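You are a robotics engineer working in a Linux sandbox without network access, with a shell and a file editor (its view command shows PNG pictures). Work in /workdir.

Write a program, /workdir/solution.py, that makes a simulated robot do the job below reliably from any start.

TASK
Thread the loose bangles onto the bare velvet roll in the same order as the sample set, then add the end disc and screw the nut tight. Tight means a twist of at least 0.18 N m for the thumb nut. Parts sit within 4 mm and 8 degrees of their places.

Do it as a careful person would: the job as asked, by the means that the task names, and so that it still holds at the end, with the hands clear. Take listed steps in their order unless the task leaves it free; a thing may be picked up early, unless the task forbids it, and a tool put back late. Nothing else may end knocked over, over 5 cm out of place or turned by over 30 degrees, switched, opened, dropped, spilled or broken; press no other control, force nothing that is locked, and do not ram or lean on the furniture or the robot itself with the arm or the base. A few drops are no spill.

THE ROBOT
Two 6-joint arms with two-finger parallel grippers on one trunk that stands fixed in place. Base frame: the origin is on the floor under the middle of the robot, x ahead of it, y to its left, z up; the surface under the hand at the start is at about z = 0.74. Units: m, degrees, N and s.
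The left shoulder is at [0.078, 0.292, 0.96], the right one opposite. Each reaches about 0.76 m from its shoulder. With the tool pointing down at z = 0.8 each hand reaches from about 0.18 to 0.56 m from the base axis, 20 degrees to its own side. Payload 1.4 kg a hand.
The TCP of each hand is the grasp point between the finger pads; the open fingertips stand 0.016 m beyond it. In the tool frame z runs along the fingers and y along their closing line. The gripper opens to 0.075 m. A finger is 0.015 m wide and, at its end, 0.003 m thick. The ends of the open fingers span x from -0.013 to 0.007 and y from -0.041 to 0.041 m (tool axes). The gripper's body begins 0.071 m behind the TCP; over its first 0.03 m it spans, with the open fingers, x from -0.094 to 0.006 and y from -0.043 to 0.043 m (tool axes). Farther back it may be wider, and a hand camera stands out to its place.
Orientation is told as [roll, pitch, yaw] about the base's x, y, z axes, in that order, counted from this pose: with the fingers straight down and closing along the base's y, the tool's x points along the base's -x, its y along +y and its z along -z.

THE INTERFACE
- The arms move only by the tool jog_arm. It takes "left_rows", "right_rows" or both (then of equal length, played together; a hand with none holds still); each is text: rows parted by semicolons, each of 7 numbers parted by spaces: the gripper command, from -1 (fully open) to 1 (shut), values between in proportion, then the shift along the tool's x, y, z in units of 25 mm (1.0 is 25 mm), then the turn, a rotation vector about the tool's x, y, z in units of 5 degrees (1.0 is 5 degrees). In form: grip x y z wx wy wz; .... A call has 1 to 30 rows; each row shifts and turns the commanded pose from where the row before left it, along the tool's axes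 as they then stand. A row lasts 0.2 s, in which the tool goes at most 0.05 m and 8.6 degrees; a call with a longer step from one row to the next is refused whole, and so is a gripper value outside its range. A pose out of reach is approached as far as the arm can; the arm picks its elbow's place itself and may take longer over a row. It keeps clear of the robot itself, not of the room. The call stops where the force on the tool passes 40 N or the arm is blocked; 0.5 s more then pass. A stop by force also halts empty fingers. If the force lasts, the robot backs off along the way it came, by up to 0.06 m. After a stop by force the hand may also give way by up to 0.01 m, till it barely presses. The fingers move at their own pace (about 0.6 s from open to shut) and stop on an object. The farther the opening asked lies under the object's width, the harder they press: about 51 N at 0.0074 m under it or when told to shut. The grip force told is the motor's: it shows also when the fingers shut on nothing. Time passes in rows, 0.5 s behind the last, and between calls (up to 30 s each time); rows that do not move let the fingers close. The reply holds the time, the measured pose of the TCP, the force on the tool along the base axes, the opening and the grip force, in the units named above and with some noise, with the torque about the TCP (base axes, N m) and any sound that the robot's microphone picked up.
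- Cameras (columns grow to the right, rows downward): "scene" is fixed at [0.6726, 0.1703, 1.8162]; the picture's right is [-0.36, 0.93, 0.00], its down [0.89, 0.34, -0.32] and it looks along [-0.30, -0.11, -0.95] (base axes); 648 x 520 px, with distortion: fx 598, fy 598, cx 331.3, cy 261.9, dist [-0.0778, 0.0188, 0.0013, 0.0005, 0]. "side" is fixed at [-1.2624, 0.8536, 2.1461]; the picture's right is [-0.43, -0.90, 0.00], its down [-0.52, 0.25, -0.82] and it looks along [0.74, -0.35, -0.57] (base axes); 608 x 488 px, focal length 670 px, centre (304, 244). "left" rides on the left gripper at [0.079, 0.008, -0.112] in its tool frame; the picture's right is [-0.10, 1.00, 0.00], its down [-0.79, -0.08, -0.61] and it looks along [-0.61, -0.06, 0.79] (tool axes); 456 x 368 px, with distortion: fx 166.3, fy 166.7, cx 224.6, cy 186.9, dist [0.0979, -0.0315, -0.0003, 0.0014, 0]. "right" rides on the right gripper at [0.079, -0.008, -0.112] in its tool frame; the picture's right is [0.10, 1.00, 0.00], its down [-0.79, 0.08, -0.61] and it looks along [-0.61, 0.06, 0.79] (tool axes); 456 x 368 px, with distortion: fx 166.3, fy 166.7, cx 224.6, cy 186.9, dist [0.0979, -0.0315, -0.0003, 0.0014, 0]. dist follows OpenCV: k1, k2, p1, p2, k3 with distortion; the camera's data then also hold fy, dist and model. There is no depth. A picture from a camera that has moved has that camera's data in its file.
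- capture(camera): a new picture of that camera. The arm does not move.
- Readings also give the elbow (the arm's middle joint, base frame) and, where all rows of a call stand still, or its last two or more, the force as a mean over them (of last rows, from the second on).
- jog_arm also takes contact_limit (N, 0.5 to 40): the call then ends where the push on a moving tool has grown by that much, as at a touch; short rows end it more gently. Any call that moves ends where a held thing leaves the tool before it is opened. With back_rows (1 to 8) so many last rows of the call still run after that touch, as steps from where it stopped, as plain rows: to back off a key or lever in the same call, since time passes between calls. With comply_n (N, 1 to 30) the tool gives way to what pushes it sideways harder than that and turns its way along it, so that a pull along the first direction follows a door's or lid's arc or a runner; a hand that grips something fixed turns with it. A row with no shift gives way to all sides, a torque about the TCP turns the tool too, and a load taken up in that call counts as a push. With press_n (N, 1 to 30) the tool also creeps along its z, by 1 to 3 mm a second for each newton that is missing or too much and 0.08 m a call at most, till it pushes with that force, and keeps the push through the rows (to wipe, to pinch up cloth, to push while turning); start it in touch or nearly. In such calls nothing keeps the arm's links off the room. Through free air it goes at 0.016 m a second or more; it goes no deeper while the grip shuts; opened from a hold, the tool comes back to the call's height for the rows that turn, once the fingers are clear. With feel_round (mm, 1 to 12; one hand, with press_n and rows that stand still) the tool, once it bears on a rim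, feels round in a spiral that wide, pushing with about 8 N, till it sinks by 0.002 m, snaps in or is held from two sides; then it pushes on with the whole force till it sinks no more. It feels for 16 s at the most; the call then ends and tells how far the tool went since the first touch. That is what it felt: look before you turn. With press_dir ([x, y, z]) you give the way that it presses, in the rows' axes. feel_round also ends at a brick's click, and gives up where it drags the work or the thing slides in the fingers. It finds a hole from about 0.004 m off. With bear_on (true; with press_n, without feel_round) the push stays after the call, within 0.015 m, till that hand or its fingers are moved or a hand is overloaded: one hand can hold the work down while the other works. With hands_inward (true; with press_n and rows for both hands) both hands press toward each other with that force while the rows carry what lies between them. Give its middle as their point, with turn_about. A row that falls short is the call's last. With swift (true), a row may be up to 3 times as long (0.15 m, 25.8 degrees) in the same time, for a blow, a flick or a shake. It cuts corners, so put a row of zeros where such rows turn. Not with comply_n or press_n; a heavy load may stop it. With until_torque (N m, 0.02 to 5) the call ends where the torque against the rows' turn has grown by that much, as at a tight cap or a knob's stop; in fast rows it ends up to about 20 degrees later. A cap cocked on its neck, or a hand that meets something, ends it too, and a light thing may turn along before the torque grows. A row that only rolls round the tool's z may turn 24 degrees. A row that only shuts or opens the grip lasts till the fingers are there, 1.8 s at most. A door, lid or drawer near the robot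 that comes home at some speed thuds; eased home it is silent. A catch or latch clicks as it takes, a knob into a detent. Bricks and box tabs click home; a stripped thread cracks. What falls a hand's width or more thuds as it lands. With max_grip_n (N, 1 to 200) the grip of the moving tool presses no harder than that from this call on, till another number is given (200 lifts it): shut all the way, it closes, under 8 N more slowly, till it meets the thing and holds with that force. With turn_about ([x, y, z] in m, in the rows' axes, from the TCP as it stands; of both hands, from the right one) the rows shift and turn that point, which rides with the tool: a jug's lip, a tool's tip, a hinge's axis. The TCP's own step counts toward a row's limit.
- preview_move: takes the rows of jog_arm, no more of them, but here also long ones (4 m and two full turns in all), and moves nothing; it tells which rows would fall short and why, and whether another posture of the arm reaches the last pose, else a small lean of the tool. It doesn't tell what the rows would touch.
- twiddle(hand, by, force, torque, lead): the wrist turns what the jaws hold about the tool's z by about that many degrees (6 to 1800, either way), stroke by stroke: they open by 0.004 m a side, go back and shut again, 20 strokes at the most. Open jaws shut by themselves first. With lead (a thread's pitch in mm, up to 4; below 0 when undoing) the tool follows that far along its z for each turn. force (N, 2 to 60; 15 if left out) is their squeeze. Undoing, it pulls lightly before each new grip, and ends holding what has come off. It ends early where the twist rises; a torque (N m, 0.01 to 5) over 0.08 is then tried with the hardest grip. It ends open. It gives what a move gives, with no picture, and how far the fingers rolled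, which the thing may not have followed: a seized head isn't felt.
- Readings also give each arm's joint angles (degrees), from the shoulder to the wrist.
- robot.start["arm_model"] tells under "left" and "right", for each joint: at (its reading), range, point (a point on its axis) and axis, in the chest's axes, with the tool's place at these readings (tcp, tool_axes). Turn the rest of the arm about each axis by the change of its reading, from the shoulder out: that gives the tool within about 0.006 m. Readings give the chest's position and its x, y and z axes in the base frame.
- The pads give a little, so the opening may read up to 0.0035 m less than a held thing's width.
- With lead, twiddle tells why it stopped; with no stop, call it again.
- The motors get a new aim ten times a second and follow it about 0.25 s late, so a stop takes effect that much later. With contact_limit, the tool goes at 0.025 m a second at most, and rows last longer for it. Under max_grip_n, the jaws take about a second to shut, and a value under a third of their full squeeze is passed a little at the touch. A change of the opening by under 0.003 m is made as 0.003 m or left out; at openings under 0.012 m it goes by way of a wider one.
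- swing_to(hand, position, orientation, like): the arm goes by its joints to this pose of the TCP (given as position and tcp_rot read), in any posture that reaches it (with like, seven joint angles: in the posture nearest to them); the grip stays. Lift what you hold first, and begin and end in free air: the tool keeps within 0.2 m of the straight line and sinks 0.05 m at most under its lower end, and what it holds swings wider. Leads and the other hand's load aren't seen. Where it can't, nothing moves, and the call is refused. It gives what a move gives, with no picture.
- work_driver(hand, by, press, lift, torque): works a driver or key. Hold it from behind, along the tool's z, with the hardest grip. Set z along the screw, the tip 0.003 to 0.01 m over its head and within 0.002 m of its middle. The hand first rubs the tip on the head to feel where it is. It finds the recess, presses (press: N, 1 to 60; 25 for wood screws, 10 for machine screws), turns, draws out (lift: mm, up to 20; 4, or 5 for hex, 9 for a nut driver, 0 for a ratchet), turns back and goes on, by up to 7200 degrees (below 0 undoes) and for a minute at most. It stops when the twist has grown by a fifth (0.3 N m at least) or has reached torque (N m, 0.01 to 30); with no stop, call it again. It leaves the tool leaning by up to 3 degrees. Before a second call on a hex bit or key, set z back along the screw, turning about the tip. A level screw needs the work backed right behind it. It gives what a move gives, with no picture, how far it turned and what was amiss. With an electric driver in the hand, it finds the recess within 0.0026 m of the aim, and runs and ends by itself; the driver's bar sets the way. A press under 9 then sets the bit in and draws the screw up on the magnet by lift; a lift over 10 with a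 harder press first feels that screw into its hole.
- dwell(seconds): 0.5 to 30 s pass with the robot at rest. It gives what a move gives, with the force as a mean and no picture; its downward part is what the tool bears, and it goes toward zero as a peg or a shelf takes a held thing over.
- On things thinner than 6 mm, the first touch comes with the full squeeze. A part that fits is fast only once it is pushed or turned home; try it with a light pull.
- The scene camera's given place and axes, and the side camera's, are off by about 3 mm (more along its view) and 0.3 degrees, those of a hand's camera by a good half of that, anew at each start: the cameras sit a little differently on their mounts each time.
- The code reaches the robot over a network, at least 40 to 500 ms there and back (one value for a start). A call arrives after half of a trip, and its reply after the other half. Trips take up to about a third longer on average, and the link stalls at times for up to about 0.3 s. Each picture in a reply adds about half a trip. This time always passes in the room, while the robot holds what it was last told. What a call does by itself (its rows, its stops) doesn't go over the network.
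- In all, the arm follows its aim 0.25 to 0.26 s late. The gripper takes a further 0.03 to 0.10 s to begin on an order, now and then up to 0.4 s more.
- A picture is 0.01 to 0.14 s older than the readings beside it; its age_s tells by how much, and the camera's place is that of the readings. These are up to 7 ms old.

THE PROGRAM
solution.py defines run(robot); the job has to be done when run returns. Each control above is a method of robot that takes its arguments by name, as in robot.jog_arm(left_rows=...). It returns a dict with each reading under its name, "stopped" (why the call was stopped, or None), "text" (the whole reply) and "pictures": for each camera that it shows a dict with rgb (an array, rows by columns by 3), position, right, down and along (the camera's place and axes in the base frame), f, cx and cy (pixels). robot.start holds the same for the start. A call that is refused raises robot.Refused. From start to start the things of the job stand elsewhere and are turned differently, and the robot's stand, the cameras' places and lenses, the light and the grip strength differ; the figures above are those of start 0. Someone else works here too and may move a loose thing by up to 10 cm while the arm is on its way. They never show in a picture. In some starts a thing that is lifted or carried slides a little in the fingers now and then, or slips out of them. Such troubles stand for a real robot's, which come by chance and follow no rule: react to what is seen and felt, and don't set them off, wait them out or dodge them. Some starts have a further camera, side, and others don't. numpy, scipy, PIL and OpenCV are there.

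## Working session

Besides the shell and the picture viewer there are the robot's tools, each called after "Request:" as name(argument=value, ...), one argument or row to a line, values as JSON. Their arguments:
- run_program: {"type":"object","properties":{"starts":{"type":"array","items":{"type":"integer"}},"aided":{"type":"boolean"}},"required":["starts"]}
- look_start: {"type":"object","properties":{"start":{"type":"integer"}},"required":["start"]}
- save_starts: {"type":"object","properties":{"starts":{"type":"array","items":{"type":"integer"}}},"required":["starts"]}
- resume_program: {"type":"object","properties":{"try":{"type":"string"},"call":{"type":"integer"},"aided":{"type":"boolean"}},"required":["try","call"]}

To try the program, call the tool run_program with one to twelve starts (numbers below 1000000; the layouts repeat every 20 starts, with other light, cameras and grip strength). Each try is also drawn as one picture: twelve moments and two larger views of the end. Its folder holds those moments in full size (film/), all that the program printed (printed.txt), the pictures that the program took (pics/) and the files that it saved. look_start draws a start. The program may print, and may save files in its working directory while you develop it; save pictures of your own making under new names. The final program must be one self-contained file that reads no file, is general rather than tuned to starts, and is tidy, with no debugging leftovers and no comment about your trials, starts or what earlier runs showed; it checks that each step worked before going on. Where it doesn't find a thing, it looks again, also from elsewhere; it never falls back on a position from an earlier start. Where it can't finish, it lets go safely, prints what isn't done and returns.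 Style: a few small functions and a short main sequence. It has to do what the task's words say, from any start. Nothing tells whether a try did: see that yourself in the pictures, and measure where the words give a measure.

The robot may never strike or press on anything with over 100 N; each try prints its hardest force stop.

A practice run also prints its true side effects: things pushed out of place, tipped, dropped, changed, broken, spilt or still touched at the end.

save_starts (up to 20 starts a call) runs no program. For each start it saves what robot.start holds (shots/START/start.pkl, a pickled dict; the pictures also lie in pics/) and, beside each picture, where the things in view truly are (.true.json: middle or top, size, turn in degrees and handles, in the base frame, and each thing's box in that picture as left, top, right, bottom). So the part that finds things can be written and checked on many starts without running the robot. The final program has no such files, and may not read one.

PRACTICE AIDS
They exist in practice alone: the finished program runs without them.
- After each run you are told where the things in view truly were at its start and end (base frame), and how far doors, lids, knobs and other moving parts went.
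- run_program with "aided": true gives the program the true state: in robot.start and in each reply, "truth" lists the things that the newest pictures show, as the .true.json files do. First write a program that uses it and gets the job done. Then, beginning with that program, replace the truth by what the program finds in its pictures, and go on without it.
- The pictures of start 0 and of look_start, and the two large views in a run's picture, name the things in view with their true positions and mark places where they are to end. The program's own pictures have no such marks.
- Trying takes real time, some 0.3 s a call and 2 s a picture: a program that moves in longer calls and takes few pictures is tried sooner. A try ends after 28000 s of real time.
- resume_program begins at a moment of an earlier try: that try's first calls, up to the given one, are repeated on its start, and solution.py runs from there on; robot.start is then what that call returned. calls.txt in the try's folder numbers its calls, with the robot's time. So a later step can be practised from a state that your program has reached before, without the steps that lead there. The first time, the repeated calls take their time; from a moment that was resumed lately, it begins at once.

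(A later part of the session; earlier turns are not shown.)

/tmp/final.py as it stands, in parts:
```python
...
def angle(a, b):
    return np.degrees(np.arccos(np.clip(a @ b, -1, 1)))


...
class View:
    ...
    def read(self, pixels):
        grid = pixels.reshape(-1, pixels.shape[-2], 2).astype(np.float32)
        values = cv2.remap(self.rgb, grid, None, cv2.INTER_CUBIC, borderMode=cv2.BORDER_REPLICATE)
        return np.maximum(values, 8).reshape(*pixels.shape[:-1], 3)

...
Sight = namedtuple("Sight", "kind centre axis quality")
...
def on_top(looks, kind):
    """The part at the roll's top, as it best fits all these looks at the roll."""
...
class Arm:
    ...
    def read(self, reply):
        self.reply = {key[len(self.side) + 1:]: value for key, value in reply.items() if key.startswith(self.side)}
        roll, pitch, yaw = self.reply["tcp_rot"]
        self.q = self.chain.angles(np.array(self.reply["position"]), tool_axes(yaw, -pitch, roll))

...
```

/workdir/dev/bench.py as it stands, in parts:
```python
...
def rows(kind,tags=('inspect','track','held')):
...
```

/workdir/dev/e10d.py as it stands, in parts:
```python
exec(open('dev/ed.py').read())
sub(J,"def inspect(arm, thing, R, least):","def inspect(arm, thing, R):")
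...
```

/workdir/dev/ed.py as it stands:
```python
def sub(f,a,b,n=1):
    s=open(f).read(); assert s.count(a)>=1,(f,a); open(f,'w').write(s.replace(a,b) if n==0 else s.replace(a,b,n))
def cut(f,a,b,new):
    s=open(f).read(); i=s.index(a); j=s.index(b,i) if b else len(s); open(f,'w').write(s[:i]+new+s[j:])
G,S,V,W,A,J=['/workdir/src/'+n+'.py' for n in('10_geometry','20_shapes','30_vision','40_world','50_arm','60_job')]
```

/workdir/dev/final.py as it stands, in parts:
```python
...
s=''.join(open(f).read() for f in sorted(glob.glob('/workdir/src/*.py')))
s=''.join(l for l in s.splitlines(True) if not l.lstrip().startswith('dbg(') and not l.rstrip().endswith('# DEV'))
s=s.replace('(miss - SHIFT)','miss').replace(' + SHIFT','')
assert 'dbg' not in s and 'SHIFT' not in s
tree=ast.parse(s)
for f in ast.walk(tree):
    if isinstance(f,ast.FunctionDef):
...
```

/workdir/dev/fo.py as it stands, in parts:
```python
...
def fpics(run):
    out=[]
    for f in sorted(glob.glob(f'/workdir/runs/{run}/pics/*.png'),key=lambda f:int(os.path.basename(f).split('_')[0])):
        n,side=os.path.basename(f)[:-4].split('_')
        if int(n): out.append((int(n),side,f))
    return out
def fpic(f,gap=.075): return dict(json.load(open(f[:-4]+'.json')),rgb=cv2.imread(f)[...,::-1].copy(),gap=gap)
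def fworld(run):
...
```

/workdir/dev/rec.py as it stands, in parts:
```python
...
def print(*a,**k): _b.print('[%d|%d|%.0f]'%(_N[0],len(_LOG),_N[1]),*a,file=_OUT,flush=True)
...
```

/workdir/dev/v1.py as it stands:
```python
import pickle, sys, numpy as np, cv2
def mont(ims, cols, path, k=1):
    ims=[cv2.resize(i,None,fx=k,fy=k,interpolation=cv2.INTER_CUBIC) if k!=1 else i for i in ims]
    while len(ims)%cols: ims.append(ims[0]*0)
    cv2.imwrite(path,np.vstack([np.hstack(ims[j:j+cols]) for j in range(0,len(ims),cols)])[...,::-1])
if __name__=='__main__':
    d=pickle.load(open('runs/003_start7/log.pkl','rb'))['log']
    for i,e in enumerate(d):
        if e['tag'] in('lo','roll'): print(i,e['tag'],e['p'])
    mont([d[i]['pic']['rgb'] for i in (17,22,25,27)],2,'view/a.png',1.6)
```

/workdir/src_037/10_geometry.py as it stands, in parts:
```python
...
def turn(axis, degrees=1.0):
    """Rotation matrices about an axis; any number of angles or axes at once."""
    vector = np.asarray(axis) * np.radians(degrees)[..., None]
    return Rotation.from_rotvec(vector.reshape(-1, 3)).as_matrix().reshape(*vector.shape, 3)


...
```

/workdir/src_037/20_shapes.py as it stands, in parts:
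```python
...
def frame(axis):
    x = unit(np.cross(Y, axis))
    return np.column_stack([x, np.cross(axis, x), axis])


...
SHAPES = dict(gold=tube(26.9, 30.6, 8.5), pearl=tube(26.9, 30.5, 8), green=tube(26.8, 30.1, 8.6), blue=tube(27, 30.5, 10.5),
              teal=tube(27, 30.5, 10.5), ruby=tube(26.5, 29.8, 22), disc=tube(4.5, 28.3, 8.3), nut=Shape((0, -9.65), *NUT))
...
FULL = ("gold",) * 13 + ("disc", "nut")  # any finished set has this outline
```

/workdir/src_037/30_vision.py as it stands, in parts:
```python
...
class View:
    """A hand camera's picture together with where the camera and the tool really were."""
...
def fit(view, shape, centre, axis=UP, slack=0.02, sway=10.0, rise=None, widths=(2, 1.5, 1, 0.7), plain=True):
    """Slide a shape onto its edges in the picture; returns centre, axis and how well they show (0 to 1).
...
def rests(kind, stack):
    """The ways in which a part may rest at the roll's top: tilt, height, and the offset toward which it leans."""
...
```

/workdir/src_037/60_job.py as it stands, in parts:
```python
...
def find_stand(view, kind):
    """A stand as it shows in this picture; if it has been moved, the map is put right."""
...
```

View /workdir/view/b.png

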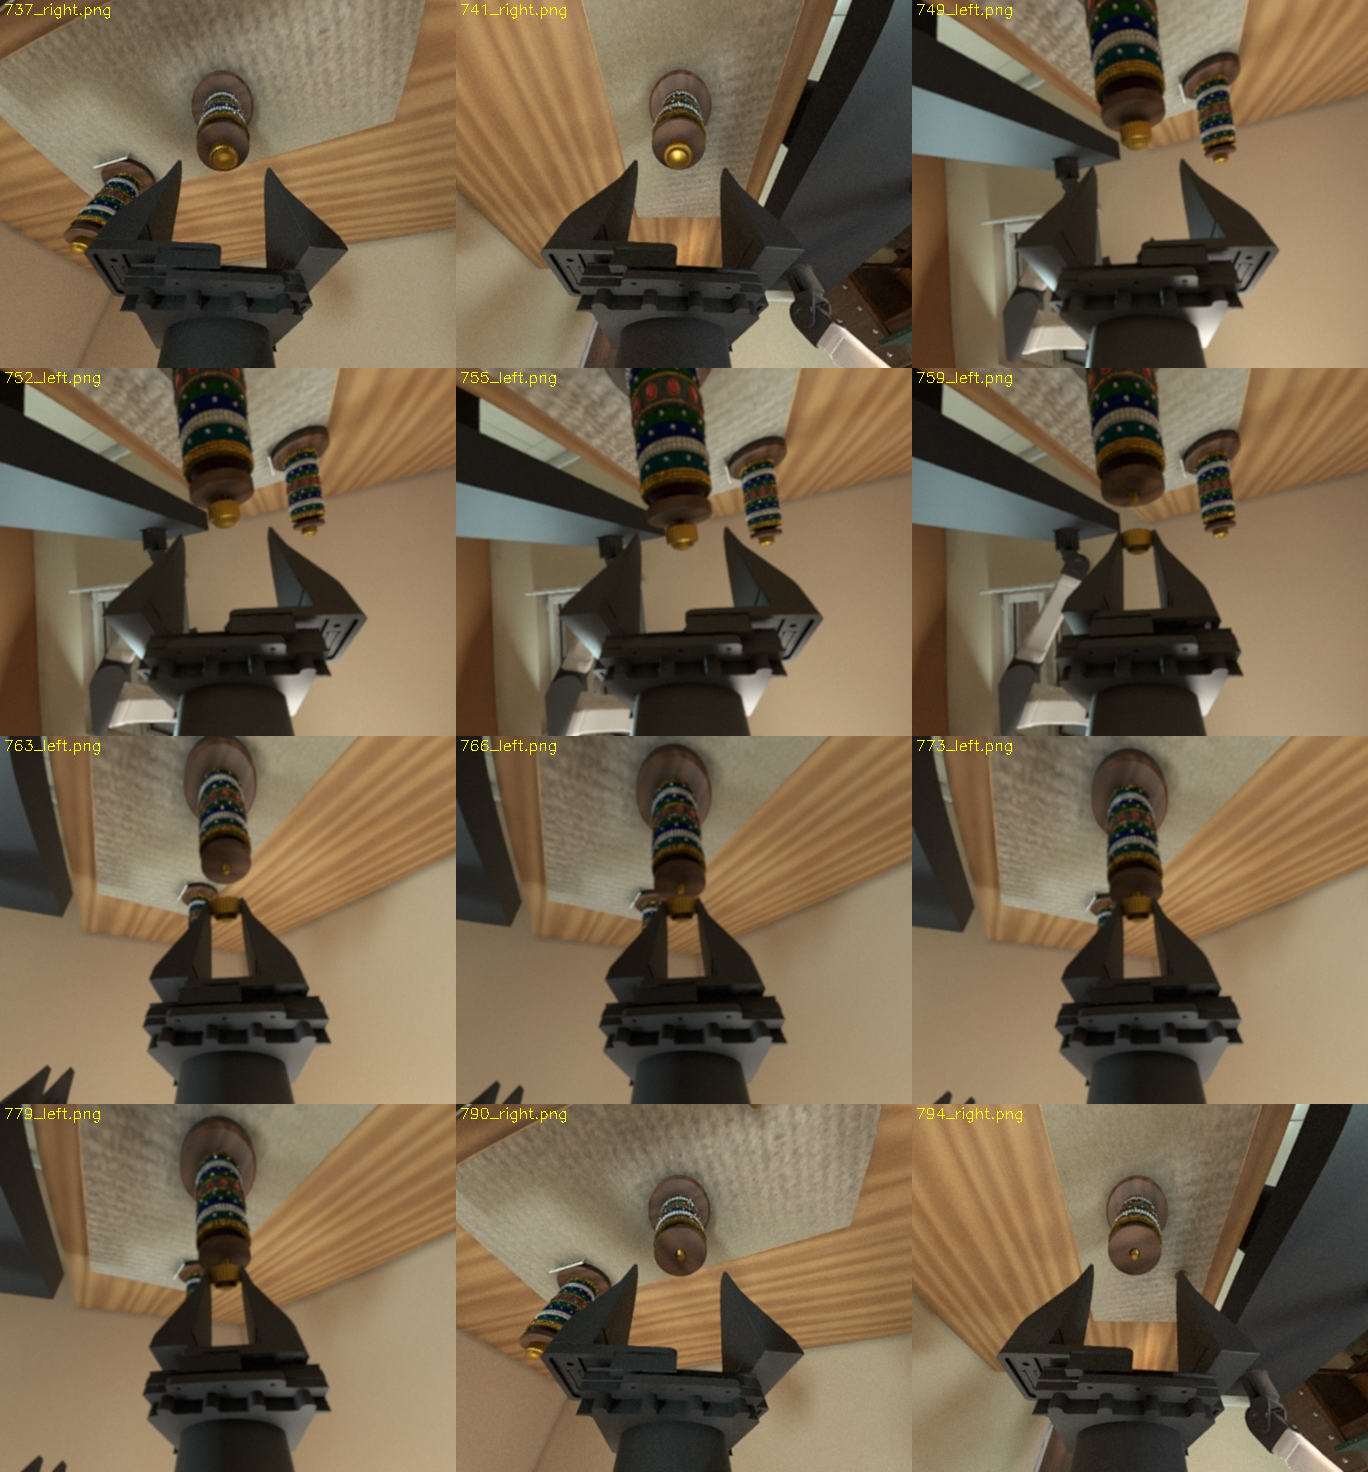

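View /workdir/view/a.png

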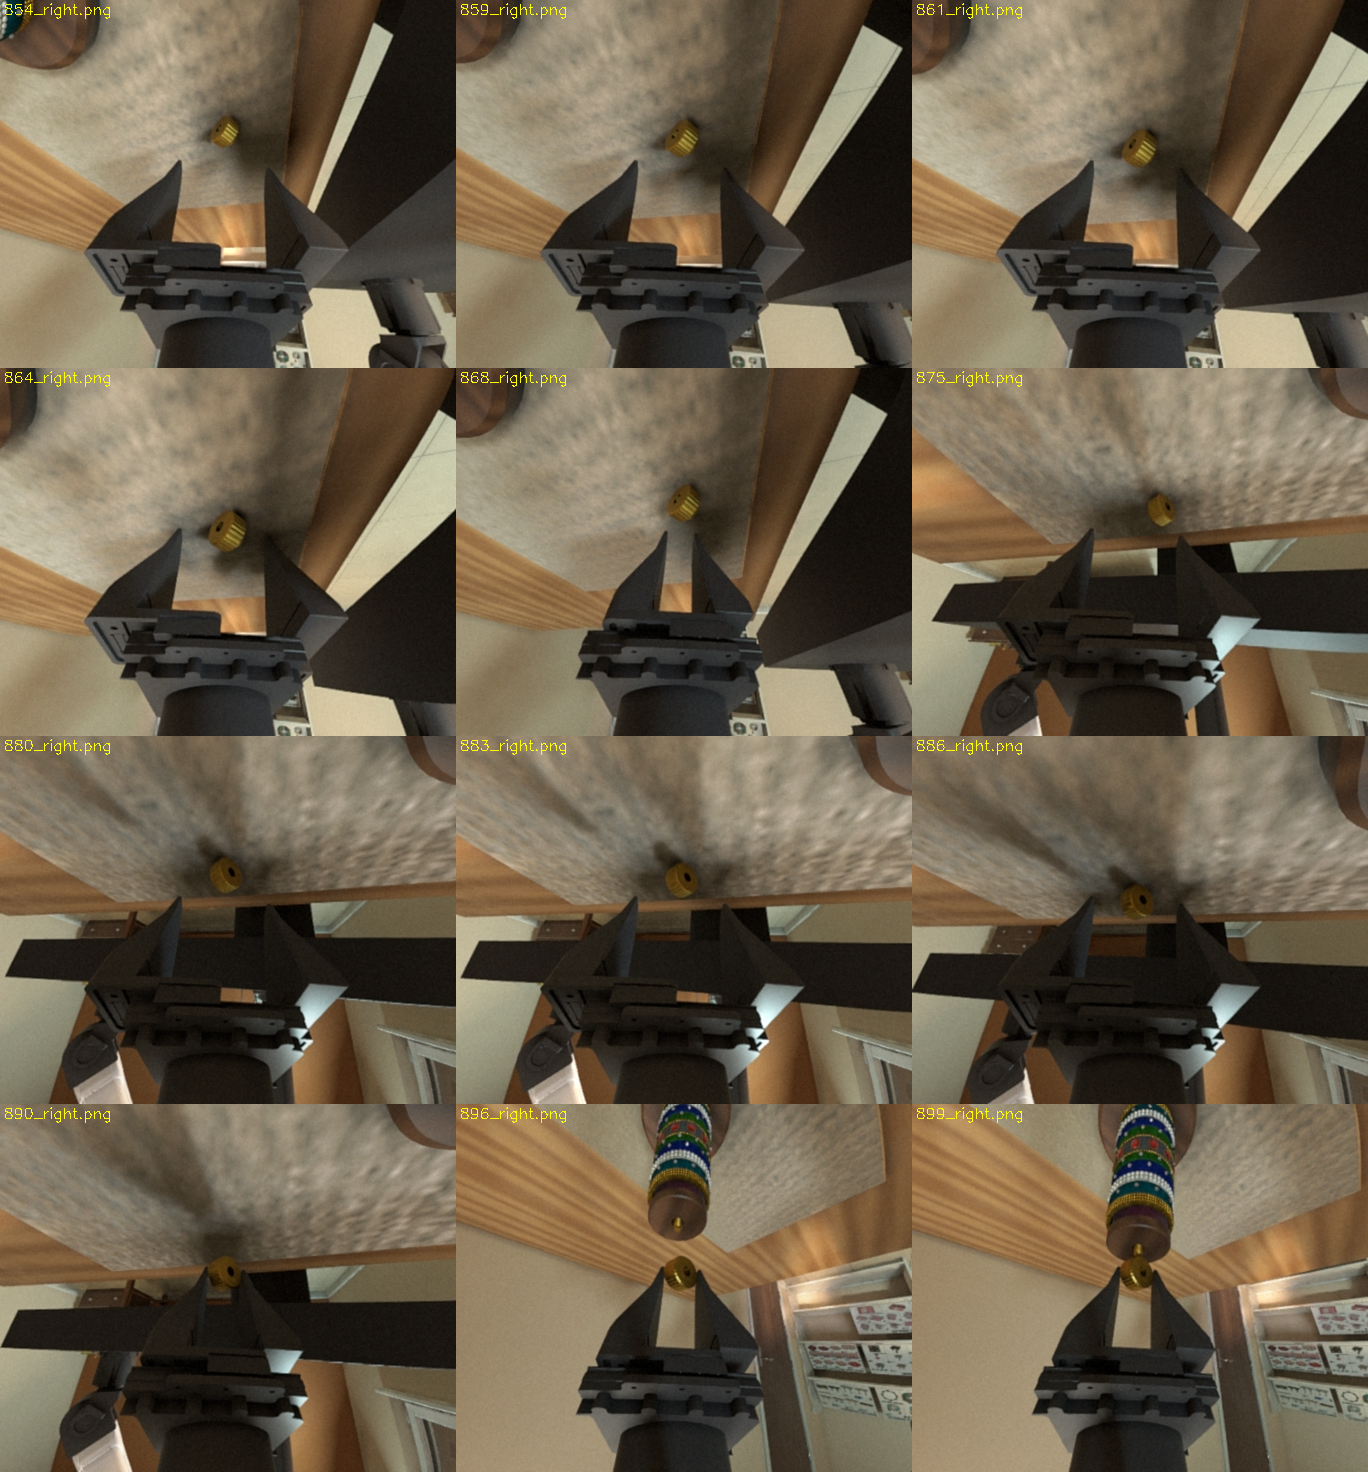

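```bash
cd /workdir && sed -n 300,350p src/30_vision.py && cat dev/fo.py && grep -n "NUT_SET\|NUT_HOME" src/*.py | head -20 && grep -n "def fit\b" -A48 src/30_vision.py && grep -n "def fit_near" -A16 src/30_vision.py; grep -h "^cap\|cap " runs/03[0-5]*/printed.txt | grep nut | cut -c1-200 | tail -30
```

```text
    return sight._replace(quality=sight.quality * (velvet > 0.6 if kind == "roll" else velvet < 0.35))


def stand_guesses(view):
    """Where a round base shows, or a nut or stud on top of a stand."""
    bases, tops = round_things(view, BOARD + 0.012, 0.046, (0.066,)), round_things(view, BOARD + 0.168, 0.02, (0.04,))
    return np.vstack([bases[:4], tops[:3]]) * [1, 1, 0] + BOARD * UP


def rests(kind, stack):
    """The ways in which a part may rest at the roll's top: tilt, height, and the offset toward which it leans."""
    slants = (17, 0.142, 0.001), (32, 0.143, 0.004), (43, 0.146, 0.009)
    ways = dict(disc=[(0, 0.167, 0)], nut=[(0, NUT_HOME, 0), (0, NUT_SET, 0), (26, 0.187, 0.009)]).get(kind) or [
        (tilt, height + HEIGHT[kind] * 0.4, off) for tilt, height, off in slants]
    if kind in BANGLES and stack_top(stack) > 0.125:
        ways.append((0, stack_top(stack) + HEIGHT[kind] / 2 - 0.001, 0))
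    return [(tilt, height, off, way) for tilt, height, off in ways for way in circle(12 if tilt else 1)]


def likeness(colours, kind):
    """How well the colours within an outline on the roll suit a bangle of this kind, from 0 to 1."""
    coloured = kind not in HUES or hue(np.median(colours, axis=0)) @ (turn(UP, HUES[kind]) @ X)[:2] > 0.3
    return coloured * (1 - is_velvet(colours).mean())


def on_top(looks, kind):
    """The part at the roll's top, as it best fits all these looks at the roll."""
    sights = []
    for tilt, height, off, way in rests(kind, looks[0][0].arm.world.stack):
        qualities = []
        for view, roll in looks:
            view.screens = [(stand(), roll.centre, roll.axis)] * (kind in BANGLES)
            guess = roll.centre + height * roll.axis + off * way, turn(np.cross(roll.axis, way), tilt) @ roll.axis
            centre, axis, quality = fit(view, SHAPES[kind], *guess, slack=0.002 if tilt else 0.001, rise=0.002 if tilt else 0.004,
                                        sway=6 if tilt and kind != "nut" else 2, widths=(2, 1.2, 0.7))
            if kind in BANGLES:
                as_guessed = angle(axis, roll.axis) > 9 if tilt else 1.1 * (abs(centre - guess[0])[2] < 0.004)
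                quality *= as_guessed * likeness(tints(view, SHAPES[kind], centre, axis), kind)
            qualities.append(quality)
        sights.append(Sight(kind, centre, axis, np.mean(qualities)))
    return best_of(sights)


def band_costs(view, sight):
    """For each millimetre up a stand's front, how far its hue and lightness are from each kind's; summed from the bottom."""
    foot, axis = sight.centre, sight.axis
    ways = apply(turn(UP, heading(view.eye - foot) + np.linspace(-40, 40, 31)), X)
    colours = view.colours(foot + np.arange(0.0105, 0.159, 0.001)[:, None, None] * axis + 0.03 * ways).mean(1)
    wood = view.colours(foot + BASE_TOP * axis + 0.041 * ways).mean()
    rows = np.column_stack([hue(colours), 0.6 * (colours.mean(1) - wood)])
    return {kind: np.append(0, np.linalg.norm(rows - band, axis=1).clip(0, 0.7).cumsum()) for kind, band in BANDS.items()}
"""offline world from a final-build run: fworld(run) (cached state)"""
from off import *
exec(open('/workdir/src/60_job.py').read())
import json,os
def dbg(*a): pass
def fpics(run):
    out=[]
    for f in sorted(glob.glob(f'/workdir/runs/{run}/pics/*.png'),key=lambda f:int(os.path.basename(f).split('_')[0])):
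        n,side=os.path.basename(f)[:-4].split('_')
        if int(n): out.append((int(n),side,f))
    return out
def fpic(f,gap=.075): return dict(json.load(open(f[:-4]+'.json')),rgb=cv2.imread(f)[...,::-1].copy(),gap=gap)
def fworld(run):
    start=pickle.load(open('/workdir/shots/%s/start.pkl'%run.split('start')[1],'rb'))
    W=World(); A={h:OArm(start,h,W) for h in('left','right')}; arms=list(A.values()); arms[0].other,arms[1].other=arms[::-1]
    cache=f'/tmp/fw_{run}.pkl'
    if not os.path.exists(cache):
        shots=[(fpic(f),A[s]) for n,s,f in fpics(run)[:16]]
        calibrate(W,shots); map_stands(W,shots); map_parts(W,shots)
        pickle.dump((W.state[:34],W.cover[:34,:34],[(t.kind,t.place,t.axis,t.votes) for t in list(W.stands.values())+W.things]),open(cache,'wb'))
    st,co,T=pickle.load(open(cache,'rb')); W.state,W.cover,W.things,W.stands=st,co,[],{}
    for k,p,a,votes in T:
        t=Thing(W,Sight(k,p,a,1)); W.state[t.slot]=p; t.tilts=a; t.votes=votes
        if k in HEIGHT: W.things.append(t)
        else: W.stands[k]=t
    return W,A,arms
if __name__=='__main__':
    W,A,arms=fworld(sys.argv[1])
    for t in list(W.stands.values())+W.things: print(t.kind,t.place,'%.0f'%angle(t.axis,UP))
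    print(W.state[:17],W.state[17:34],sep='\n')
src/20_shapes.py:8:NUT_SET, NUT_HOME = 0.189, 0.182  # the nut's middle when just set on the stud, and when screwed down
src/20_shapes.py:115:        return Shape(*corners, *((r, z + 1000 * NUT_HOME) for r, z in NUT))
src/30_vision.py:312:    ways = dict(disc=[(0, 0.167, 0)], nut=[(0, NUT_HOME, 0), (0, NUT_SET, 0), (26, 0.187, 0.009)]).get(kind) or [
src/60_job.py:409:    arm.sink(centre_over(arm, yaw) - NUT_SET + 0.001)
src/60_job.py:486:            nut, looks = arms[0].world.stands["roll"].place + NUT_SET * UP, []
src/60_job.py:543:        value, self.arm, self.axes = plan_strokes(arms, self.home + NUT_HOME * UP)
src/60_job.py:555:        nut = roll.centre + (NUT_HOME + 0.002) * roll.axis
src/60_job.py:605:        arm.visit(holding("nut", arm.world.stands["roll"].place + NUT_SET * UP, UP, self.axes[0]) + 0.025 * UP, self.axes[0])
101:def fit(view, shape, centre, axis=UP, slack=0.02, sway=10.0, rise=None, widths=(2, 1.5, 1, 0.7), plain=True):
102-    """Slide a shape onto its edges in the picture; returns centre, axis and how well they show (0 to 1).
103-
104-    `slack` and `rise` (m) and `sway` (degrees) tell how far off the first guess may be; `plain` things have one colour.
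105-    """
106-    trust = np.diag(np.array([slack, slack, rise or slack, np.radians(sway), np.radians(sway)]) ** -2.0)
107-    start, R0, moved = centre, frame(axis), np.zeros(5)
108-    for width in widths:
109-        local, tangents, weights, share = edges(view, shape, centre, axis)
110-        if share < 0.2:
111-            return centre, axis, 0.0
112-        R, own = np.eye(3), np.median(tints(view, shape, centre, axis), axis=0) if plain else None
113-        for _ in range(3):
114-            points = centre + local @ R.T
115-            pixels, across, offsets, strength = edge_strength(view, points, tangents @ R.T, weights, np.ceil(3 * width), own)
116-            vote = (strength + 0.01) ** 3 * np.exp(-(offsets / width) ** 2 / 2)
117-            off = vote @ offsets / vote.sum(1)
118-            weight = weights * np.minimum(4 * strength[:, abs(offsets) <= width].max(1), 1) / (1 + (off / width) ** 2)
119-            ways = [X, Y, UP, np.cross(R0[:, 0], points - centre), np.cross(R0[:, 1], points - centre)]
120-            J = np.column_stack([((view.pixel(points + 1e-4 * way) - pixels) * across).sum(1) * 1e4 for way in ways])
121-            moved += np.linalg.solve(J.T * weight @ J + trust, J.T * weight @ off - trust @ moved)
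122-            centre, tip = start + moved[:3], turn(R0[:, :2] @ np.degrees(moved[3:]))
123-            R, axis = turn(np.cross(axis, tip @ R0[:, 2]), 180 / np.pi) @ R, tip @ R0[:, 2]
124-    _, _, offsets, strength = edge_strength(view, centre + local @ R.T, tangents @ R.T, weights, 2.5, own)
125-    sharp = (strength[:, abs(offsets) < 0.6].max(1) - 0.02).clip(0) / (strength.max(1) + 0.02)
126-    return centre, axis, (sharp ** 2) @ weights / weights.sum() * min(1, 0.3 + share)
127-
128-
129-def seek(view, shape, centre, axis):
130-    """The place near here at which a shape's contours all lead to the same colour; shadows and highlights count little."""
131-    local, tangents, weights, _ = edges(view, shape, centre, axis)
132-    points, tangents = centre + local[weights == 1][::2], tangents[weights == 1][::2]
133-    if len(points) < 5:
134-        return centre
135-    shifts = np.array(list(itertools.product(np.arange(-0.01, 0.0101, 0.001), repeat=2))) @ frame(unit(view.eye - centre)).T[:2]
136-    pixels = view.pixel(points + shifts[:, None])
137-    across = unit(view.pixel(points + 1e-4 * tangents) - view.pixel(points))[:, ::-1] * [1.2, -1.2]
138-    steps = np.log(view.read(pixels + across) / view.read(pixels - across)) @ (np.eye(3) - 0.25)
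139-    steps /= np.linalg.norm(steps, axis=-1, keepdims=True) + 0.2
140-    return centre + shifts[np.linalg.norm(steps.mean(1), axis=-1).argmax()]
141-
142-
143-def fit_near(view, shape, centre, axis, sway, slack=0.005, plain=True):
144-    """Fit a part that may be up to a centimetre from here."""
145-    starts = (centre, (2, 1.5, 1, 0.7)), (seek(view, shape, centre, axis), (1.5, 1, 0.7))
146-    fits = [fit(view, shape, start, axis, slack, sway, widths=widths, plain=plain) for start, widths in starts]
147-    return max(fits, key=lambda found: found[2])
148-
149-
143:def fit_near(view, shape, centre, axis, sway, slack=0.005, plain=True):
144-    """Fit a part that may be up to a centimetre from here."""
145-    starts = (centre, (2, 1.5, 1, 0.7)), (seek(view, shape, centre, axis), (1.5, 1, 0.7))
146-    fits = [fit(view, shape, start, axis, slack, sway, widths=widths, plain=plain) for start, widths in starts]
147-    return max(fits, key=lambda found: found[2])
148-
149-
150-def round_things(view, height, on, off, cell=0.003):
151-    """Places on a level plane where a circle of radius `on` differs all round from the radii `off`."""
152-    grid = np.stack(np.meshgrid(np.arange(0.1, 0.78, cell), np.arange(-0.66, 0.66, cell), [height], indexing="ij"), -1)[:, :, 0]
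153-    top = cv2.GaussianBlur(view.colours(grid), (0, 0), 0.6)
154-    seen = view.framed(grid) & (unit(view.eye - grid)[..., 2] > 0.5)
155-
156-    def shifted(by):
157-        return cv2.warpAffine(top, np.array([[1, 0, -by[1] / cell], [0, 1, -by[0] / cell]]), top.shape[1::-1])
158-
159-    contrast = []
```

Request:
save_starts(
  starts=[1023,1024,1028,1031,1033,1034,1035,1037,1038,1039],
)

```text
shots/1023: start.pkl, pics/000_scene.true.json, pics/000_right.true.json, pics/000_left.true.json, pics/000_side.true.json
shots/1024: start.pkl, pics/000_scene.true.json, pics/000_right.true.json, pics/000_left.true.json, pics/000_side.true.json
shots/1028: start.pkl, pics/000_scene.true.json, pics/000_right.true.json, pics/000_left.true.json, pics/000_side.true.json
shots/1031: start.pkl, pics/000_scene.true.json, pics/000_right.true.json, pics/000_left.true.json, pics/000_side.true.json
shots/1033: start.pkl, pics/000_scene.true.json, pics/000_right.true.json, pics/000_left.true.json, pics/000_side.true.json
shots/1034: start.pkl, pics/000_scene.true.json, pics/000_right.true.json, pics/000_left.true.json, pics/000_side.true.json
shots/1035: start.pkl, pics/000_scene.true.json, pics/000_right.true.json, pics/000_left.true.json, pics/000_side.true.json
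shots/1037: start.pkl, pics/000_scene.true.json, pics/000_right.true.json, pics/000_left.true.json, pics/000_side.true.json
shots/1038: start.pkl, pics/000_scene.true.json, pics/000_right.true.json, pics/000_left.true.json, pics/000_side.true.json
shots/1039: start.pkl, pics/000_scene.true.json, pics/000_right.true.json, pics/000_left.true.json, pics/000_side.true.json
```

```bash
cd /workdir && for r in runs/038_* runs/039_*; do echo $r; ls $r/pics | grep png | sort -n | tail -48 | sed 's/_left.png/l/;s/_right.png/r/' | tr '\n' ' '; echo; done; head -3 runs/039_start1035/calls.txt; cat runs/039_start1035/pics/737_right.json | head -c 900; echo; cat dev/off.py | head -50; ls -la dev/nutviews.pkl dev/nuts.pkl; grep -l "nutviews" dev/*.py
```

```text
runs/038_start1023
839r 843r 852r 853l 856r 857l 864r 865l 867r 868l 872l 878r 881r 883r 886r 890r 894r 897r 900r 908r 912r 915r 928r 941r 955r 972r 990r 1007r 1025r 1043r 1060r 1079r 1096r 1114r 1132r 1150r 1167r 1185r 1204r 1221r 1240r 1258r 1276r 1295r 1312r 1330r 1348r 1366r 
runs/038_start1024
720r 726l 729l 734l 737l 741l 750l 751r 754l 755r 758l 759r 763r 769l 772l 776l 779l 783l 787l 790l 792l 799l 803l 806l 819l 833l 846l 863l 881l 899l 917l 935l 954l 972l 990l 1008l 1025l 1045l 1062l 1080l 1097l 1114l 1131l 1151l 1168l 1188l 1205l 1220l 
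runs/039_start1028
627l 631l 634l 637l 641l 649l 650r 653l 654r 657l 658r 665l 666r 671r 677l 682l 685l 688l 692l 697l 700l 708l 715l 719l 722l 735l 748l 762l 779l 796l 814l 831l 848l 865l 883l 901l 918l 936l 953l 971l 989l 1007l 1025l 1042l 1060l 1078l 1095l 1113l 
runs/039_start1031
661l 664l 671l 674l 676l 679l 683l 692l 693r 696l 697r 701l 702r 706r 713r 716r 718r 721r 726r 731r 734r 737r 744r 748r 751r 764r 778r 791r 809r 826r 844r 861r 878r 897r 915r 932r 949r 967r 985r 1002r 1019r 1038r 1056r 1073r 1091r 1108r 1125r 1142r 
runs/039_start1033
660l 664l 667l 671l 675l 678l 685l 689l 697l 699l 706l 709l 719r 723r 730r 732r 735r 739r 743r 746r 749r 751r 758r 762r 765r 779r 792r 805r 822r 841r 858r 875r 892r 910r 927r 945r 963r 980r 997r 1014r 1032r 1049r 1066r 1083r 1101r 1118r 1135r 1153r 
runs/039_start1034
650l 653l 656l 659l 663l 670l 671r 674l 675r 682l 683r 688r 694r 697r 699r 702r 706r 711r 714r 720r 722r 729r 733r 736r 749r 762r 776r 794r 811r 830r 847r 864r 883r 900r 918r 936r 953r 970r 987r 1006r 1024r 1041r 1058r 1077r 1095r 1113r 1130r 1150r 
runs/039_start1035
1105l 1108l 1111l 1114l 1121r 1129l 1136r 1142r 1145r 1148r 1151r 1154r 1157r 1160r 1163r 1168l 1171l 1174l 1177l 1181l 1184l 1187l 1190l 1197r 1204l 1209l 1217r 1221r 1226r 1232r 1235r 1238r 1241r 1244r 1247r 1250r 1253r 1258l 1261l 1264l 1268l 1271l 1274l 1277l 1280l 1287r 1294l 1301r 
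runs/039_start1037
906l 914l 915r 919l 920r 928l 929r 936l 937r 944l 945r 949r 956r 959r 962r 965r 969r 975r 979r 986r 988r 995r 999r 1002r 1015r 1028r 1041r 1059r 1077r 1095r 1112r 1130r 1148r 1166r 1183r 1200r 1218r 1237r 1254r 1273r 1290r 1308r 1325r 1344r 1361r 1378r 1396r 1407r 
runs/039_start1038
663l 665l 668l 672l 681l 682r 685l 686r 693l 694r 696l 697r 701r 708l 711l 713l 716l 720l 724l 727l 734l 742l 746l 749l 762l 775l 788l 807l 825l 842l 860l 877l 894l 913l 930l 947l 965l 984l 1002l 1019l 1038l 1055l 1073l 1090l 1109l 1127l 1145l 1157l 
runs/039_start1039
784l 786l 789l 793l 801l 802r 806l 807r 809l 810r 814l 815r 819r 826l 829l 831l 834l 838l 843l 846l 852l 859l 863l 866l 880l 893l 906l 923l 941l 958l 977l 995l 1013l 1030l 1047l 1065l 1085l 1103l 1121l 1142l 1162l 1179l 1196l 1214l 1232l 1249l 1268l 1277l 
1 6.8 s jog_arm
2 9.6 s jog_arm
3 14.6 s jog_arm
{"position": [0.2808, -0.0573, 1.0907], "right": [0.2856, 0.9579, 0.0295], "down": [0.7378, -0.2393, 0.6312], "along": [0.6117, -0.1584, -0.7751], "f": 166.3, "cx": 224.6, "cy": 186.9, "fy": 166.7, "dist": [0.0979, -0.0315, -0.0003, 0.0014, 0], "model": "radial", "age_s": 0.02}
import pickle,sys,glob,time
for f in ('10_geometry','20_shapes','30_vision','40_world'): exec(open(f'/workdir/src/{f}.py').read())
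sys.path.insert(0,'/workdir/dev')
from v1 import mont
np.set_printoptions(precision=4,suppress=True,linewidth=220)
exec(open('/workdir/src/50_arm.py').read())
class _R:
    def __init__(s,start): s.start=start
class OArm(Arm):
    def __init__(s,start,side,world): super().__init__(_R(start),side,world)
    def view(s,pic,gap=.075):
        v=View(dict(pic,gap=gap),s); return v
def setup(run):
    D=load(run); W=World(); A={h:OArm(D['start'],h,W) for h in('left','right')}
    if isinstance(D['extra'],dict) and 'state' in D['extra']: W.state=D['extra']['state'][:34].copy()
    return D,W,A
def vw(D,W,A,i):
    e=D['log'][i]
    if 'state' in e: W.state[:34]=e['state']
    return A[e['side']].view(e['pic'],e['read'][e['side']+'_finger_gap'])
def load(run): return pickle.load(open(f'/workdir/runs/{run}/log.pkl','rb'))
def kind_of(name):
    for k in list(HEIGHT)+['sample','roll']:
        if k in name: return k
def truths(T):
    return [(kind_of(t['name']),np.array([*t['centre'][:2],np.mean(t['foot_top_z']) if kind_of(t['name']) in HEIGHT else t['foot_top_z'][0]]),t['tilt']) for t in T if kind_of(t['name'])]
def draw(v,items,k=2,box=None):
    im=cv2.resize((v.rgb-12).astype(np.uint8),None,fx=k,fy=k,interpolation=cv2.INTER_CUBIC)
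    for shape,c,ax,txt in items:
        P,T,W,sh=edges(v,shape,c,ax)
        if len(P):
            for (x,y),w in zip((v.pixel(c+P)+.5)*k-.5,W): cv2.circle(im,(int(x*16),int(y*16)),10 if k<5 else 24,(255,0,0) if w>.5 else (0,255,255),-1,cv2.LINE_AA,4)
        x,y=np.int32((v.pixel(c)+.5)*k).clip(-999,9999); cv2.putText(im,txt,(int(x)+8,int(y)),0,.5,(255,255,0),1,cv2.LINE_AA)
    return im if box is None else im[int(box[2]*k):int(box[3]*k),int(box[0]*k):int(box[1]*k)]
def hue0(c): return c[0]-c[1],c[2]-c[1]
-rw-r--r-- 1 agent agent     25508 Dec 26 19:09 dev/nuts.pkl
-rw-r--r-- 1 agent agent 112809595 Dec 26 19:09 dev/nutviews.pkl
```

```bash
cd /workdir/dev && cat > f10.py <<'EOF'
from fo import *
CH={'039_start1035':[(737,741),(790,794),(912,916)],'038_start1023':[(908,912)],'038_start1024':[(799,803)],'039_start1028':[(715,719)],'039_start1031':[(744,748)],
'039_start1033':[(758,762)],'039_start1034':[(729,733)],'039_start1037':[(995,999)],'039_start1038':[(742,746)],'039_start1039':[(859,863)]}
def looks_of(run,pair):
    W,A,arms=fworld(run); W.stack=FULL[:-1]; P={n:(s,f) for n,s,f in fpics(run)}; L=[]
    for n in pair:
        v=View(fpic(P[n][1]),A[P[n][0]]); L.append((v,find_stand(v,'roll')))
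    return L
if __name__=='__main__':
  for run in list(CH)[int(sys.argv[1])::2]:
    for pair in CH[run]:
        L=looks_of(run,pair); rows=[]
        for tilt,height,off,way in rests('nut',FULL[:-1]):
            qs=[];offs=[]
            for view,roll in L:
                view.screens=[]
                guess=roll.centre+height*roll.axis+off*way,turn(np.cross(roll.axis,way),tilt)@roll.axis
                c,a,q=fit(view,SHAPES['nut'],*guess,slack=.002 if tilt else .001,rise=.002 if tilt else .004,sway=2,widths=(2,1.2,.7))
                qs.append(q); offs.append(((c-roll.centre)@frame(roll.axis)*1000).round(1))
            rows.append((np.mean(qs),tilt,height,np.round(qs,2),offs))
        print(run,pair,'roll q',[round(r.quality,2) for _,r in L])
        for r in rows[:2]+sorted(rows[2:],key=lambda r:-r[0])[:2]: print('   %.2f'%r[0],*r[1:],flush=True)
EOF
export OMP_NUM_THREADS=1 OPENBLAS_NUM_THREADS=1; (timeout 400 python3 f10.py 0 > /tmp/a0.txt 2>&1 &); timeout 400 python3 f10.py 1 > /tmp/a1.txt 2>&1; sleep 8; cat /tmp/a0.txt /tmp/a1.txt
```

```text
039_start1035 (737, 741) roll q [np.float64(0.6), np.float64(0.57)]
   0.41 0 0.182 [0.57 0.25] [array([  1.2,   0.1, 192.3]), array([  0.1,  -1. , 174. ])]
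   0.55 0 0.189 [0.55 0.55] [array([  0.8,   0.2, 193.8]), array([ -0.2,   1.7, 193.8])]
   0.59 26 0.187 [0.43 0.75] [array([  3.2,  11.1, 187.1]), array([  0.5,   8.5, 186.4])]
   0.56 26 0.187 [0.67 0.44] [array([  7.5,  -0.5, 186.4]), array([ 10.7,   1.3, 187.1])]
039_start1035 (790, 794) roll q [np.float64(0.71), np.float64(0.7)]
   0.15 0 0.182 [0.2  0.09] [array([  0.8,   0. , 191.1]), array([  0.6,   0.2, 184.9])]
   0.23 0 0.189 [0.25 0.21] [array([  0.3,  -0.2, 192.7]), array([ -0.1,   0.4, 193. ])]
   0.40 26 0.187 [0.4  0.39] [array([ -1.2,  13.4, 187.2]), array([ -2.5,   6.9, 186.3])]
   0.37 26 0.187 [0.39 0.35] [array([  4.4,  -6.7, 186.4]), array([ 11.5,  -5. , 188. ])]
039_start1035 (912, 916) roll q [np.float64(0.65), np.float64(0.69)]
   0.25 0 0.182 [0.3 0.2] [array([ -0.1,   0.2, 181.2]), array([ -0.4,  -0.1, 180.2])]
   0.30 0 0.189 [0.33 0.27] [array([  0.2,  -0.3, 191.4]), array([ -1.5,   0.5, 191.5])]
   0.40 26 0.187 [0.31 0.5 ] [array([ -6.8,   5.7, 187. ]), array([ -8.9,   4.1, 185.9])]
   0.36 26 0.187 [0.3  0.42] [array([ -5.7,  -9.7, 187.9]), array([ -9.9,  -2.9, 189.3])]
038_start1024 (799, 803) roll q [np.float64(0.67), np.float64(0.66)]
   0.61 0 0.182 [0.59 0.62] [array([  0.2,  -0.5, 189.5]), array([  0.2,   0.4, 189.7])]
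   0.62 0 0.189 [0.6  0.64] [array([  0.2,  -0. , 190.5]), array([ -0.1,   0.3, 190.4])]
   0.49 26 0.187 [0.45 0.53] [array([  6.4,  -2.7, 187.1]), array([  7.5,   0.4, 184.6])]
   0.48 26 0.187 [0.39 0.56] [array([ 10.9,   2.8, 187. ]), array([  8.1,   1.9, 184.2])]
039_start1031 (744, 748) roll q [np.float64(0.68), np.float64(0.61)]
   0.64 0 0.182 [0.62 0.67] [array([  0.5,   0.2, 189.6]), array([ -0.1,   0.6, 190.5])]
   0.64 0 0.189 [0.64 0.65] [array([  0.1,   0.3, 190.5]), array([ -0.2,   0.1, 191.6])]
   0.52 26 0.187 [0.58 0.46] [array([  7.1,  -0.1, 185.1]), array([  7.2,   2.3, 186.7])]
   0.49 26 0.187 [0.41 0.57] [array([  2.1,   9.1, 187.1]), array([  0.6,   7.9, 185.5])]
039_start1034 (729, 733) roll q [np.float64(0.64), np.float64(0.68)]
   0.70 0 0.182 [0.71 0.69] [array([  0.1,  -0. , 189.7]), array([  0.3,   0.1, 189.3])]
   0.72 0 0.189 [0.74 0.7 ] [array([ -0.2,   0.1, 190.3]), array([  0.3,  -0.3, 189.9])]
   0.47 26 0.187 [0.33 0.62] [array([ -1.7,  -7.1, 186.6]), array([ -0.6,  -4.5, 191.7])]
   0.46 26 0.187 [0.61 0.32] [array([  6.6,  -0.3, 185.3]), array([  6.9,   1.7, 186.3])]
039_start1038 (742, 746) roll q [np.float64(0.59), np.float64(0.66)]
   0.63 0 0.182 [0.58 0.68] [array([ -0.5,  -0.6, 190.4]), array([  0.2,   0.9, 189.4])]
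   0.64 0 0.189 [0.6  0.67] [array([ -0.5,   0.1, 192.1]), array([ -0.2,   0.8, 190.2])]
   0.49 26 0.187 [0.61 0.36] [array([  0.3,  -8.3, 185.6]), array([  2.4,  -7.6, 187. ])]
   0.47 26 0.187 [0.59 0.34] [array([ -0.8,  -8.4, 185.3]), array([ -0.4,  -8.5, 188.2])]
038_start1023 (908, 912) roll q [np.float64(0.66), np.float64(0.63)]
   0.81 0 0.182 [0.83 0.79] [array([  0.6,  -0. , 190.1]), array([ -0.1,   0. , 189.5])]
   0.81 0 0.189 [0.82 0.79] [array([  0.3,   0.1, 190.3]), array([ -0.2,  -0.2, 189.7])]
   0.59 26 0.187 [0.59 0.59] [array([  3.8,  -3.2, 188. ]), array([ -0.6,  -5.3, 190.7])]
   0.54 26 0.187 [0.56 0.53] [array([ -4.6,   2.4, 191.1]), array([ -1.5,   4.6, 187.6])]
039_start1028 (715, 719) roll q [np.float64(0.66), np.float64(0.68)]
   0.70 0 0.182 [0.7  0.69] [array([  0.5,  -1.1, 191.9]), array([  0.3,   0.6, 190.4])]
   0.70 0 0.189 [0.71 0.7 ] [array([  0.4,  -0.6, 193. ]), array([ -0.1,   0.4, 191.3])]
   0.47 26 0.187 [0.4  0.53] [array([ 10.5,   2.4, 187.6]), array([  7.5,   3.4, 186. ])]
   0.46 26 0.187 [0.41 0.51] [array([  8.5,  -2.8, 186.7]), array([  6.9,   1.7, 185.3])]
039_start1033 (758, 762) roll q [np.float64(0.66), np.float64(0.72)]
   0.70 0 0.182 [0.67 0.74] [array([  0.5,  -0.3, 188.9]), array([ -0.4,   0.1, 188.9])]
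   0.70 0 0.189 [0.67 0.74] [array([  0.1,  -0.2, 189.5]), array([ -0.4,  -0.3, 189.6])]
   0.52 26 0.187 [0.58 0.45] [array([  7.1,  -0.4, 184.8]), array([  7.2,   0.8, 186.3])]
   0.48 26 0.187 [0.52 0.44] [array([ -3.4,   0.8, 191. ]), array([ -4.8,   2.1, 186.8])]
039_start1037 (995, 999) roll q [np.float64(0.64), np.float64(0.65)]
   0.61 0 0.182 [0.6  0.62] [array([  0.5,   0.1, 189.7]), array([ -0.3,   0.6, 190.4])]
   0.62 0 0.189 [0.61 0.64] [array([  0.1,   0.2, 190.6]), array([ -0.4,   0.1, 191.4])]
   0.52 26 0.187 [0.63 0.41] [array([  6.7,  -0.5, 185.6]), array([  8.1,   1. , 186.5])]
   0.51 26 0.187 [0.62 0.39] [array([  7.4,  -1.9, 185.2]), array([  9. ,  -2.1, 187.3])]
039_start1039 (859, 863) roll q [np.float64(0.64), np.float64(0.65)]
   0.72 0 0.182 [0.74 0.7 ] [array([  0.3,  -0.2, 190. ]), array([  0. ,   0.3, 189.6])]
   0.72 0 0.189 [0.74 0.71] [array([  0.2,   0.3, 190.8]), array([ -0.3,   0.2, 190.2])]
   0.50 26 0.187 [0.34 0.65] [array([ -8.9,  -1.6, 186.3]), array([ -3.8,  -1.2, 191.2])]
   0.49 26 0.187 [0.45 0.53] [array([  5.4,  -2.9, 186.8]), array([  6.7,   1.1, 184.8])]
```

```bash
cd /workdir && python3 - <<'EOF'
exec(open('dev/ed.py').read())
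sub(V,'''    """The part at the roll's top, as it best fits all these looks at the roll."""''','''    """The part at the roll's top, as it best fits these looks at the roll; a slant counts only as far as each look shows it."""''')
sub(V,'Sight(kind, centre, axis, np.mean(qualities))','Sight(kind, centre, axis, min(qualities) if tilt else np.mean(qualities))')
EOF
python3 dev/final.py /workdir/dev/final_040.py && python3 -m py_compile dev/final_040.py && diff dev/final_037.py dev/final_040.py; grep -n "on_top(" dev/final_040.py
cd dev && cat > f11.py <<'EOF'
from f10 import *
exec(open('/workdir/dev/final_040.py').read().split('def on_top')[1].split('\n\n\n')[0].join(['def on_top','']))
for run in list(CH)[int(sys.argv[1])::2]:
    for pair in CH[run]:
        L=looks_of(run,pair); s=on_top(L,'nut')
        print(run,pair,'q %.2f tilt %.0f'%(s.quality,angle(s.axis,L[-1][1].axis)),flush=True)
EOF
export OMP_NUM_THREADS=1 OPENBLAS_NUM_THREADS=1; timeout 200 python3 f11.py 0 > /tmp/a0.txt 2>&1 & timeout 200 python3 f11.py 1 > /tmp/a1.txt 2>&1; wait; cat /tmp/a0.txt /tmp/a1.txt; cd ..; stat -c '%y %n' runs/039_*/printed.txt runs/038_*/printed.txt | sort | cut -c12-19,36- ; stat -c '%y %n' runs/03[89]_*/pics/00[0-9]_*.png | sort | cut -c12-19,36- | awk -F/ '!s[$2]++'
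```

```text
1686 lines
551c551
<     """The part at the roll's top, as it best fits all these looks at the roll."""
---
>     """The part at the roll's top, as it best fits these looks at the roll; a slant counts only as far as each look shows it."""
564c564
<         sights.append(Sight(kind, centre, axis, np.mean(qualities)))
---
>         sights.append(Sight(kind, centre, axis, min(qualities) if tilt else np.mean(qualities)))
550:def on_top(looks, kind):
1489:            gain, bangle = stack_gain(view, roll, arms[0].world.stack, kind), on_top([(view, roll)], kind)
1507:        disc = on_top([(view, roll)], kind)
1522:            roll, sight = looks[-1][1], on_top(looks, "nut")
039_start1035 (737, 741) q 0.55 tilt 1
039_start1035 (790, 794) q 0.39 tilt 26
039_start1035 (912, 916) q 0.31 tilt 26
038_start1024 (799, 803) q 0.62 tilt 0
039_start1031 (744, 748) q 0.64 tilt 0
039_start1034 (729, 733) q 0.72 tilt 0
039_start1038 (742, 746) q 0.64 tilt 0
038_start1023 (908, 912) q 0.81 tilt 0
039_start1028 (715, 719) q 0.70 tilt 0
039_start1033 (758, 762) q 0.70 tilt 0
039_start1037 (995, 999) q 0.62 tilt 0
039_start1039 (859, 863) q 0.72 tilt 0
09:21:10 runs/038_start1024/printed.txt
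09:32:58 runs/038_start1023/printed.txt
10:42:49 runs/039_start1028/printed.txt
10:47:28 runs/039_start1033/printed.txt
10:48:38 runs/039_start1038/printed.txt
10:50:09 runs/039_start1031/printed.txt
10:52:58 runs/039_start1039/printed.txt
10:54:47 runs/039_start1034/printed.txt
10:54:54 runs/039_start1035/printed.txt
10:56:29 runs/039_start1037/printed.txt
00:00:00 runs/038_start1023/pics/000_left.png
00:00:00 runs/038_start1024/pics/000_left.png
00:00:00 runs/039_start1028/pics/000_left.png
00:00:00 runs/039_start1031/pics/000_left.png
00:00:00 runs/039_start1033/pics/000_left.png
00:00:00 runs/039_start1034/pics/000_left.png
00:00:00 runs/039_start1035/pics/000_left.png
00:00:00 runs/039_start1037/pics/000_left.png
00:00:00 runs/039_start1038/pics/000_left.png
00:00:00 runs/039_start1039/pics/000_left.png
```

```bash
cd /workdir && cp dev/final_040.py solution.py && cp -r src src_040 && python3 -m py_compile solution.py && grep -nE "dbg|DEV|SHIFT|truth|open\(|pickle" solution.py
```

```text
(no output)
```

Request:
run_program(
  starts=[1055],
  aided=false,
)

```text
start 1055: the program ran to its end; ended at 2060 s after 1175 calls; force stops 0; side effects: none; picture: runs/041_start1055/film.png
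truly, at the start (base frame, m): bare bangle roll middle [0.362, -0.08, 0.841], turned 96.0 degrees; gold chain bangle middle [0.387, -0.231, 0.756], turned 17.0 degrees; teal silk bangle middle [0.348, 0.163, 0.757], turned -176.0 degrees; pearl bangle middle [0.358, -0.471, 0.756], turned 29.0 degrees; blue silk bangle middle [0.227, -0.059, 0.757], turned 15.0 degrees; green silk bangle middle [0.345, -0.33, 0.756], turned -90.0 degrees; broad ruby bangle middle [0.476, -0.033, 0.763], turned -176.0 degrees; green silk bangle middle [0.247, 0.274, 0.745], turned -52.0 degrees; blue silk bangle middle [0.26, -0.222, 0.757], turned -81.0 degrees; pearl bangle middle [0.477, 0.181, 0.756], turned 125.0 degrees; teal silk bangle middle [0.209, -0.484, 0.753], turned 127.0 degrees; gold chain bangle middle [0.245, 0.08, 0.756], turned -90.0 degrees; end disc middle [0.368, 0.277, 0.745], turned -104.0 degrees; thumb nut middle [0.271, -0.154, 0.761], turned -21.0 degrees; bangle set board middle [0.345, -0.125, 0.745], turned -90.0 degrees; sample bangle set middle [0.444, -0.34, 0.847], turned -90.0 degrees
truly, at the end (base frame, m): bare bangle roll middle [0.359, -0.08, 0.841], turned 93.0 degrees; gold chain bangle middle [0.359, -0.079, 0.778], turned 7.0 degrees; teal silk bangle middle [0.359, -0.08, 0.887], turned 161.0 degrees; pearl bangle middle [0.359, -0.08, 0.799], turned 89.0 degrees; blue silk bangle middle [0.358, -0.08, 0.865], turned -90.0 degrees; green silk bangle middle [0.358, -0.08, 0.821], turned -54.0 degrees; broad ruby bangle middle [0.358, -0.081, 0.838], turned 157.0 degrees; green silk bangle middle [0.358, -0.08, 0.855], turned -44.0 degrees; blue silk bangle middle [0.359, -0.08, 0.81], turned -138.0 degrees; pearl bangle middle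 [0.359, -0.081, 0.876], turned 89.0 degrees; teal silk bangle middle [0.358, -0.08, 0.789], turned -105.0 degrees; gold chain bangle middle [0.359, -0.08, 0.898], turned -123.0 degrees; end disc middle [0.358, -0.08, 0.918], turned -156.0 degrees; thumb nut middle [0.359, -0.08, 0.933], turned 32.0 degrees; sample bangle set middle [0.443, -0.34, 0.847], turned -90.0 degrees
the teal part is not in the fingers; trying again
The set is threaded and the nut is tight.
```

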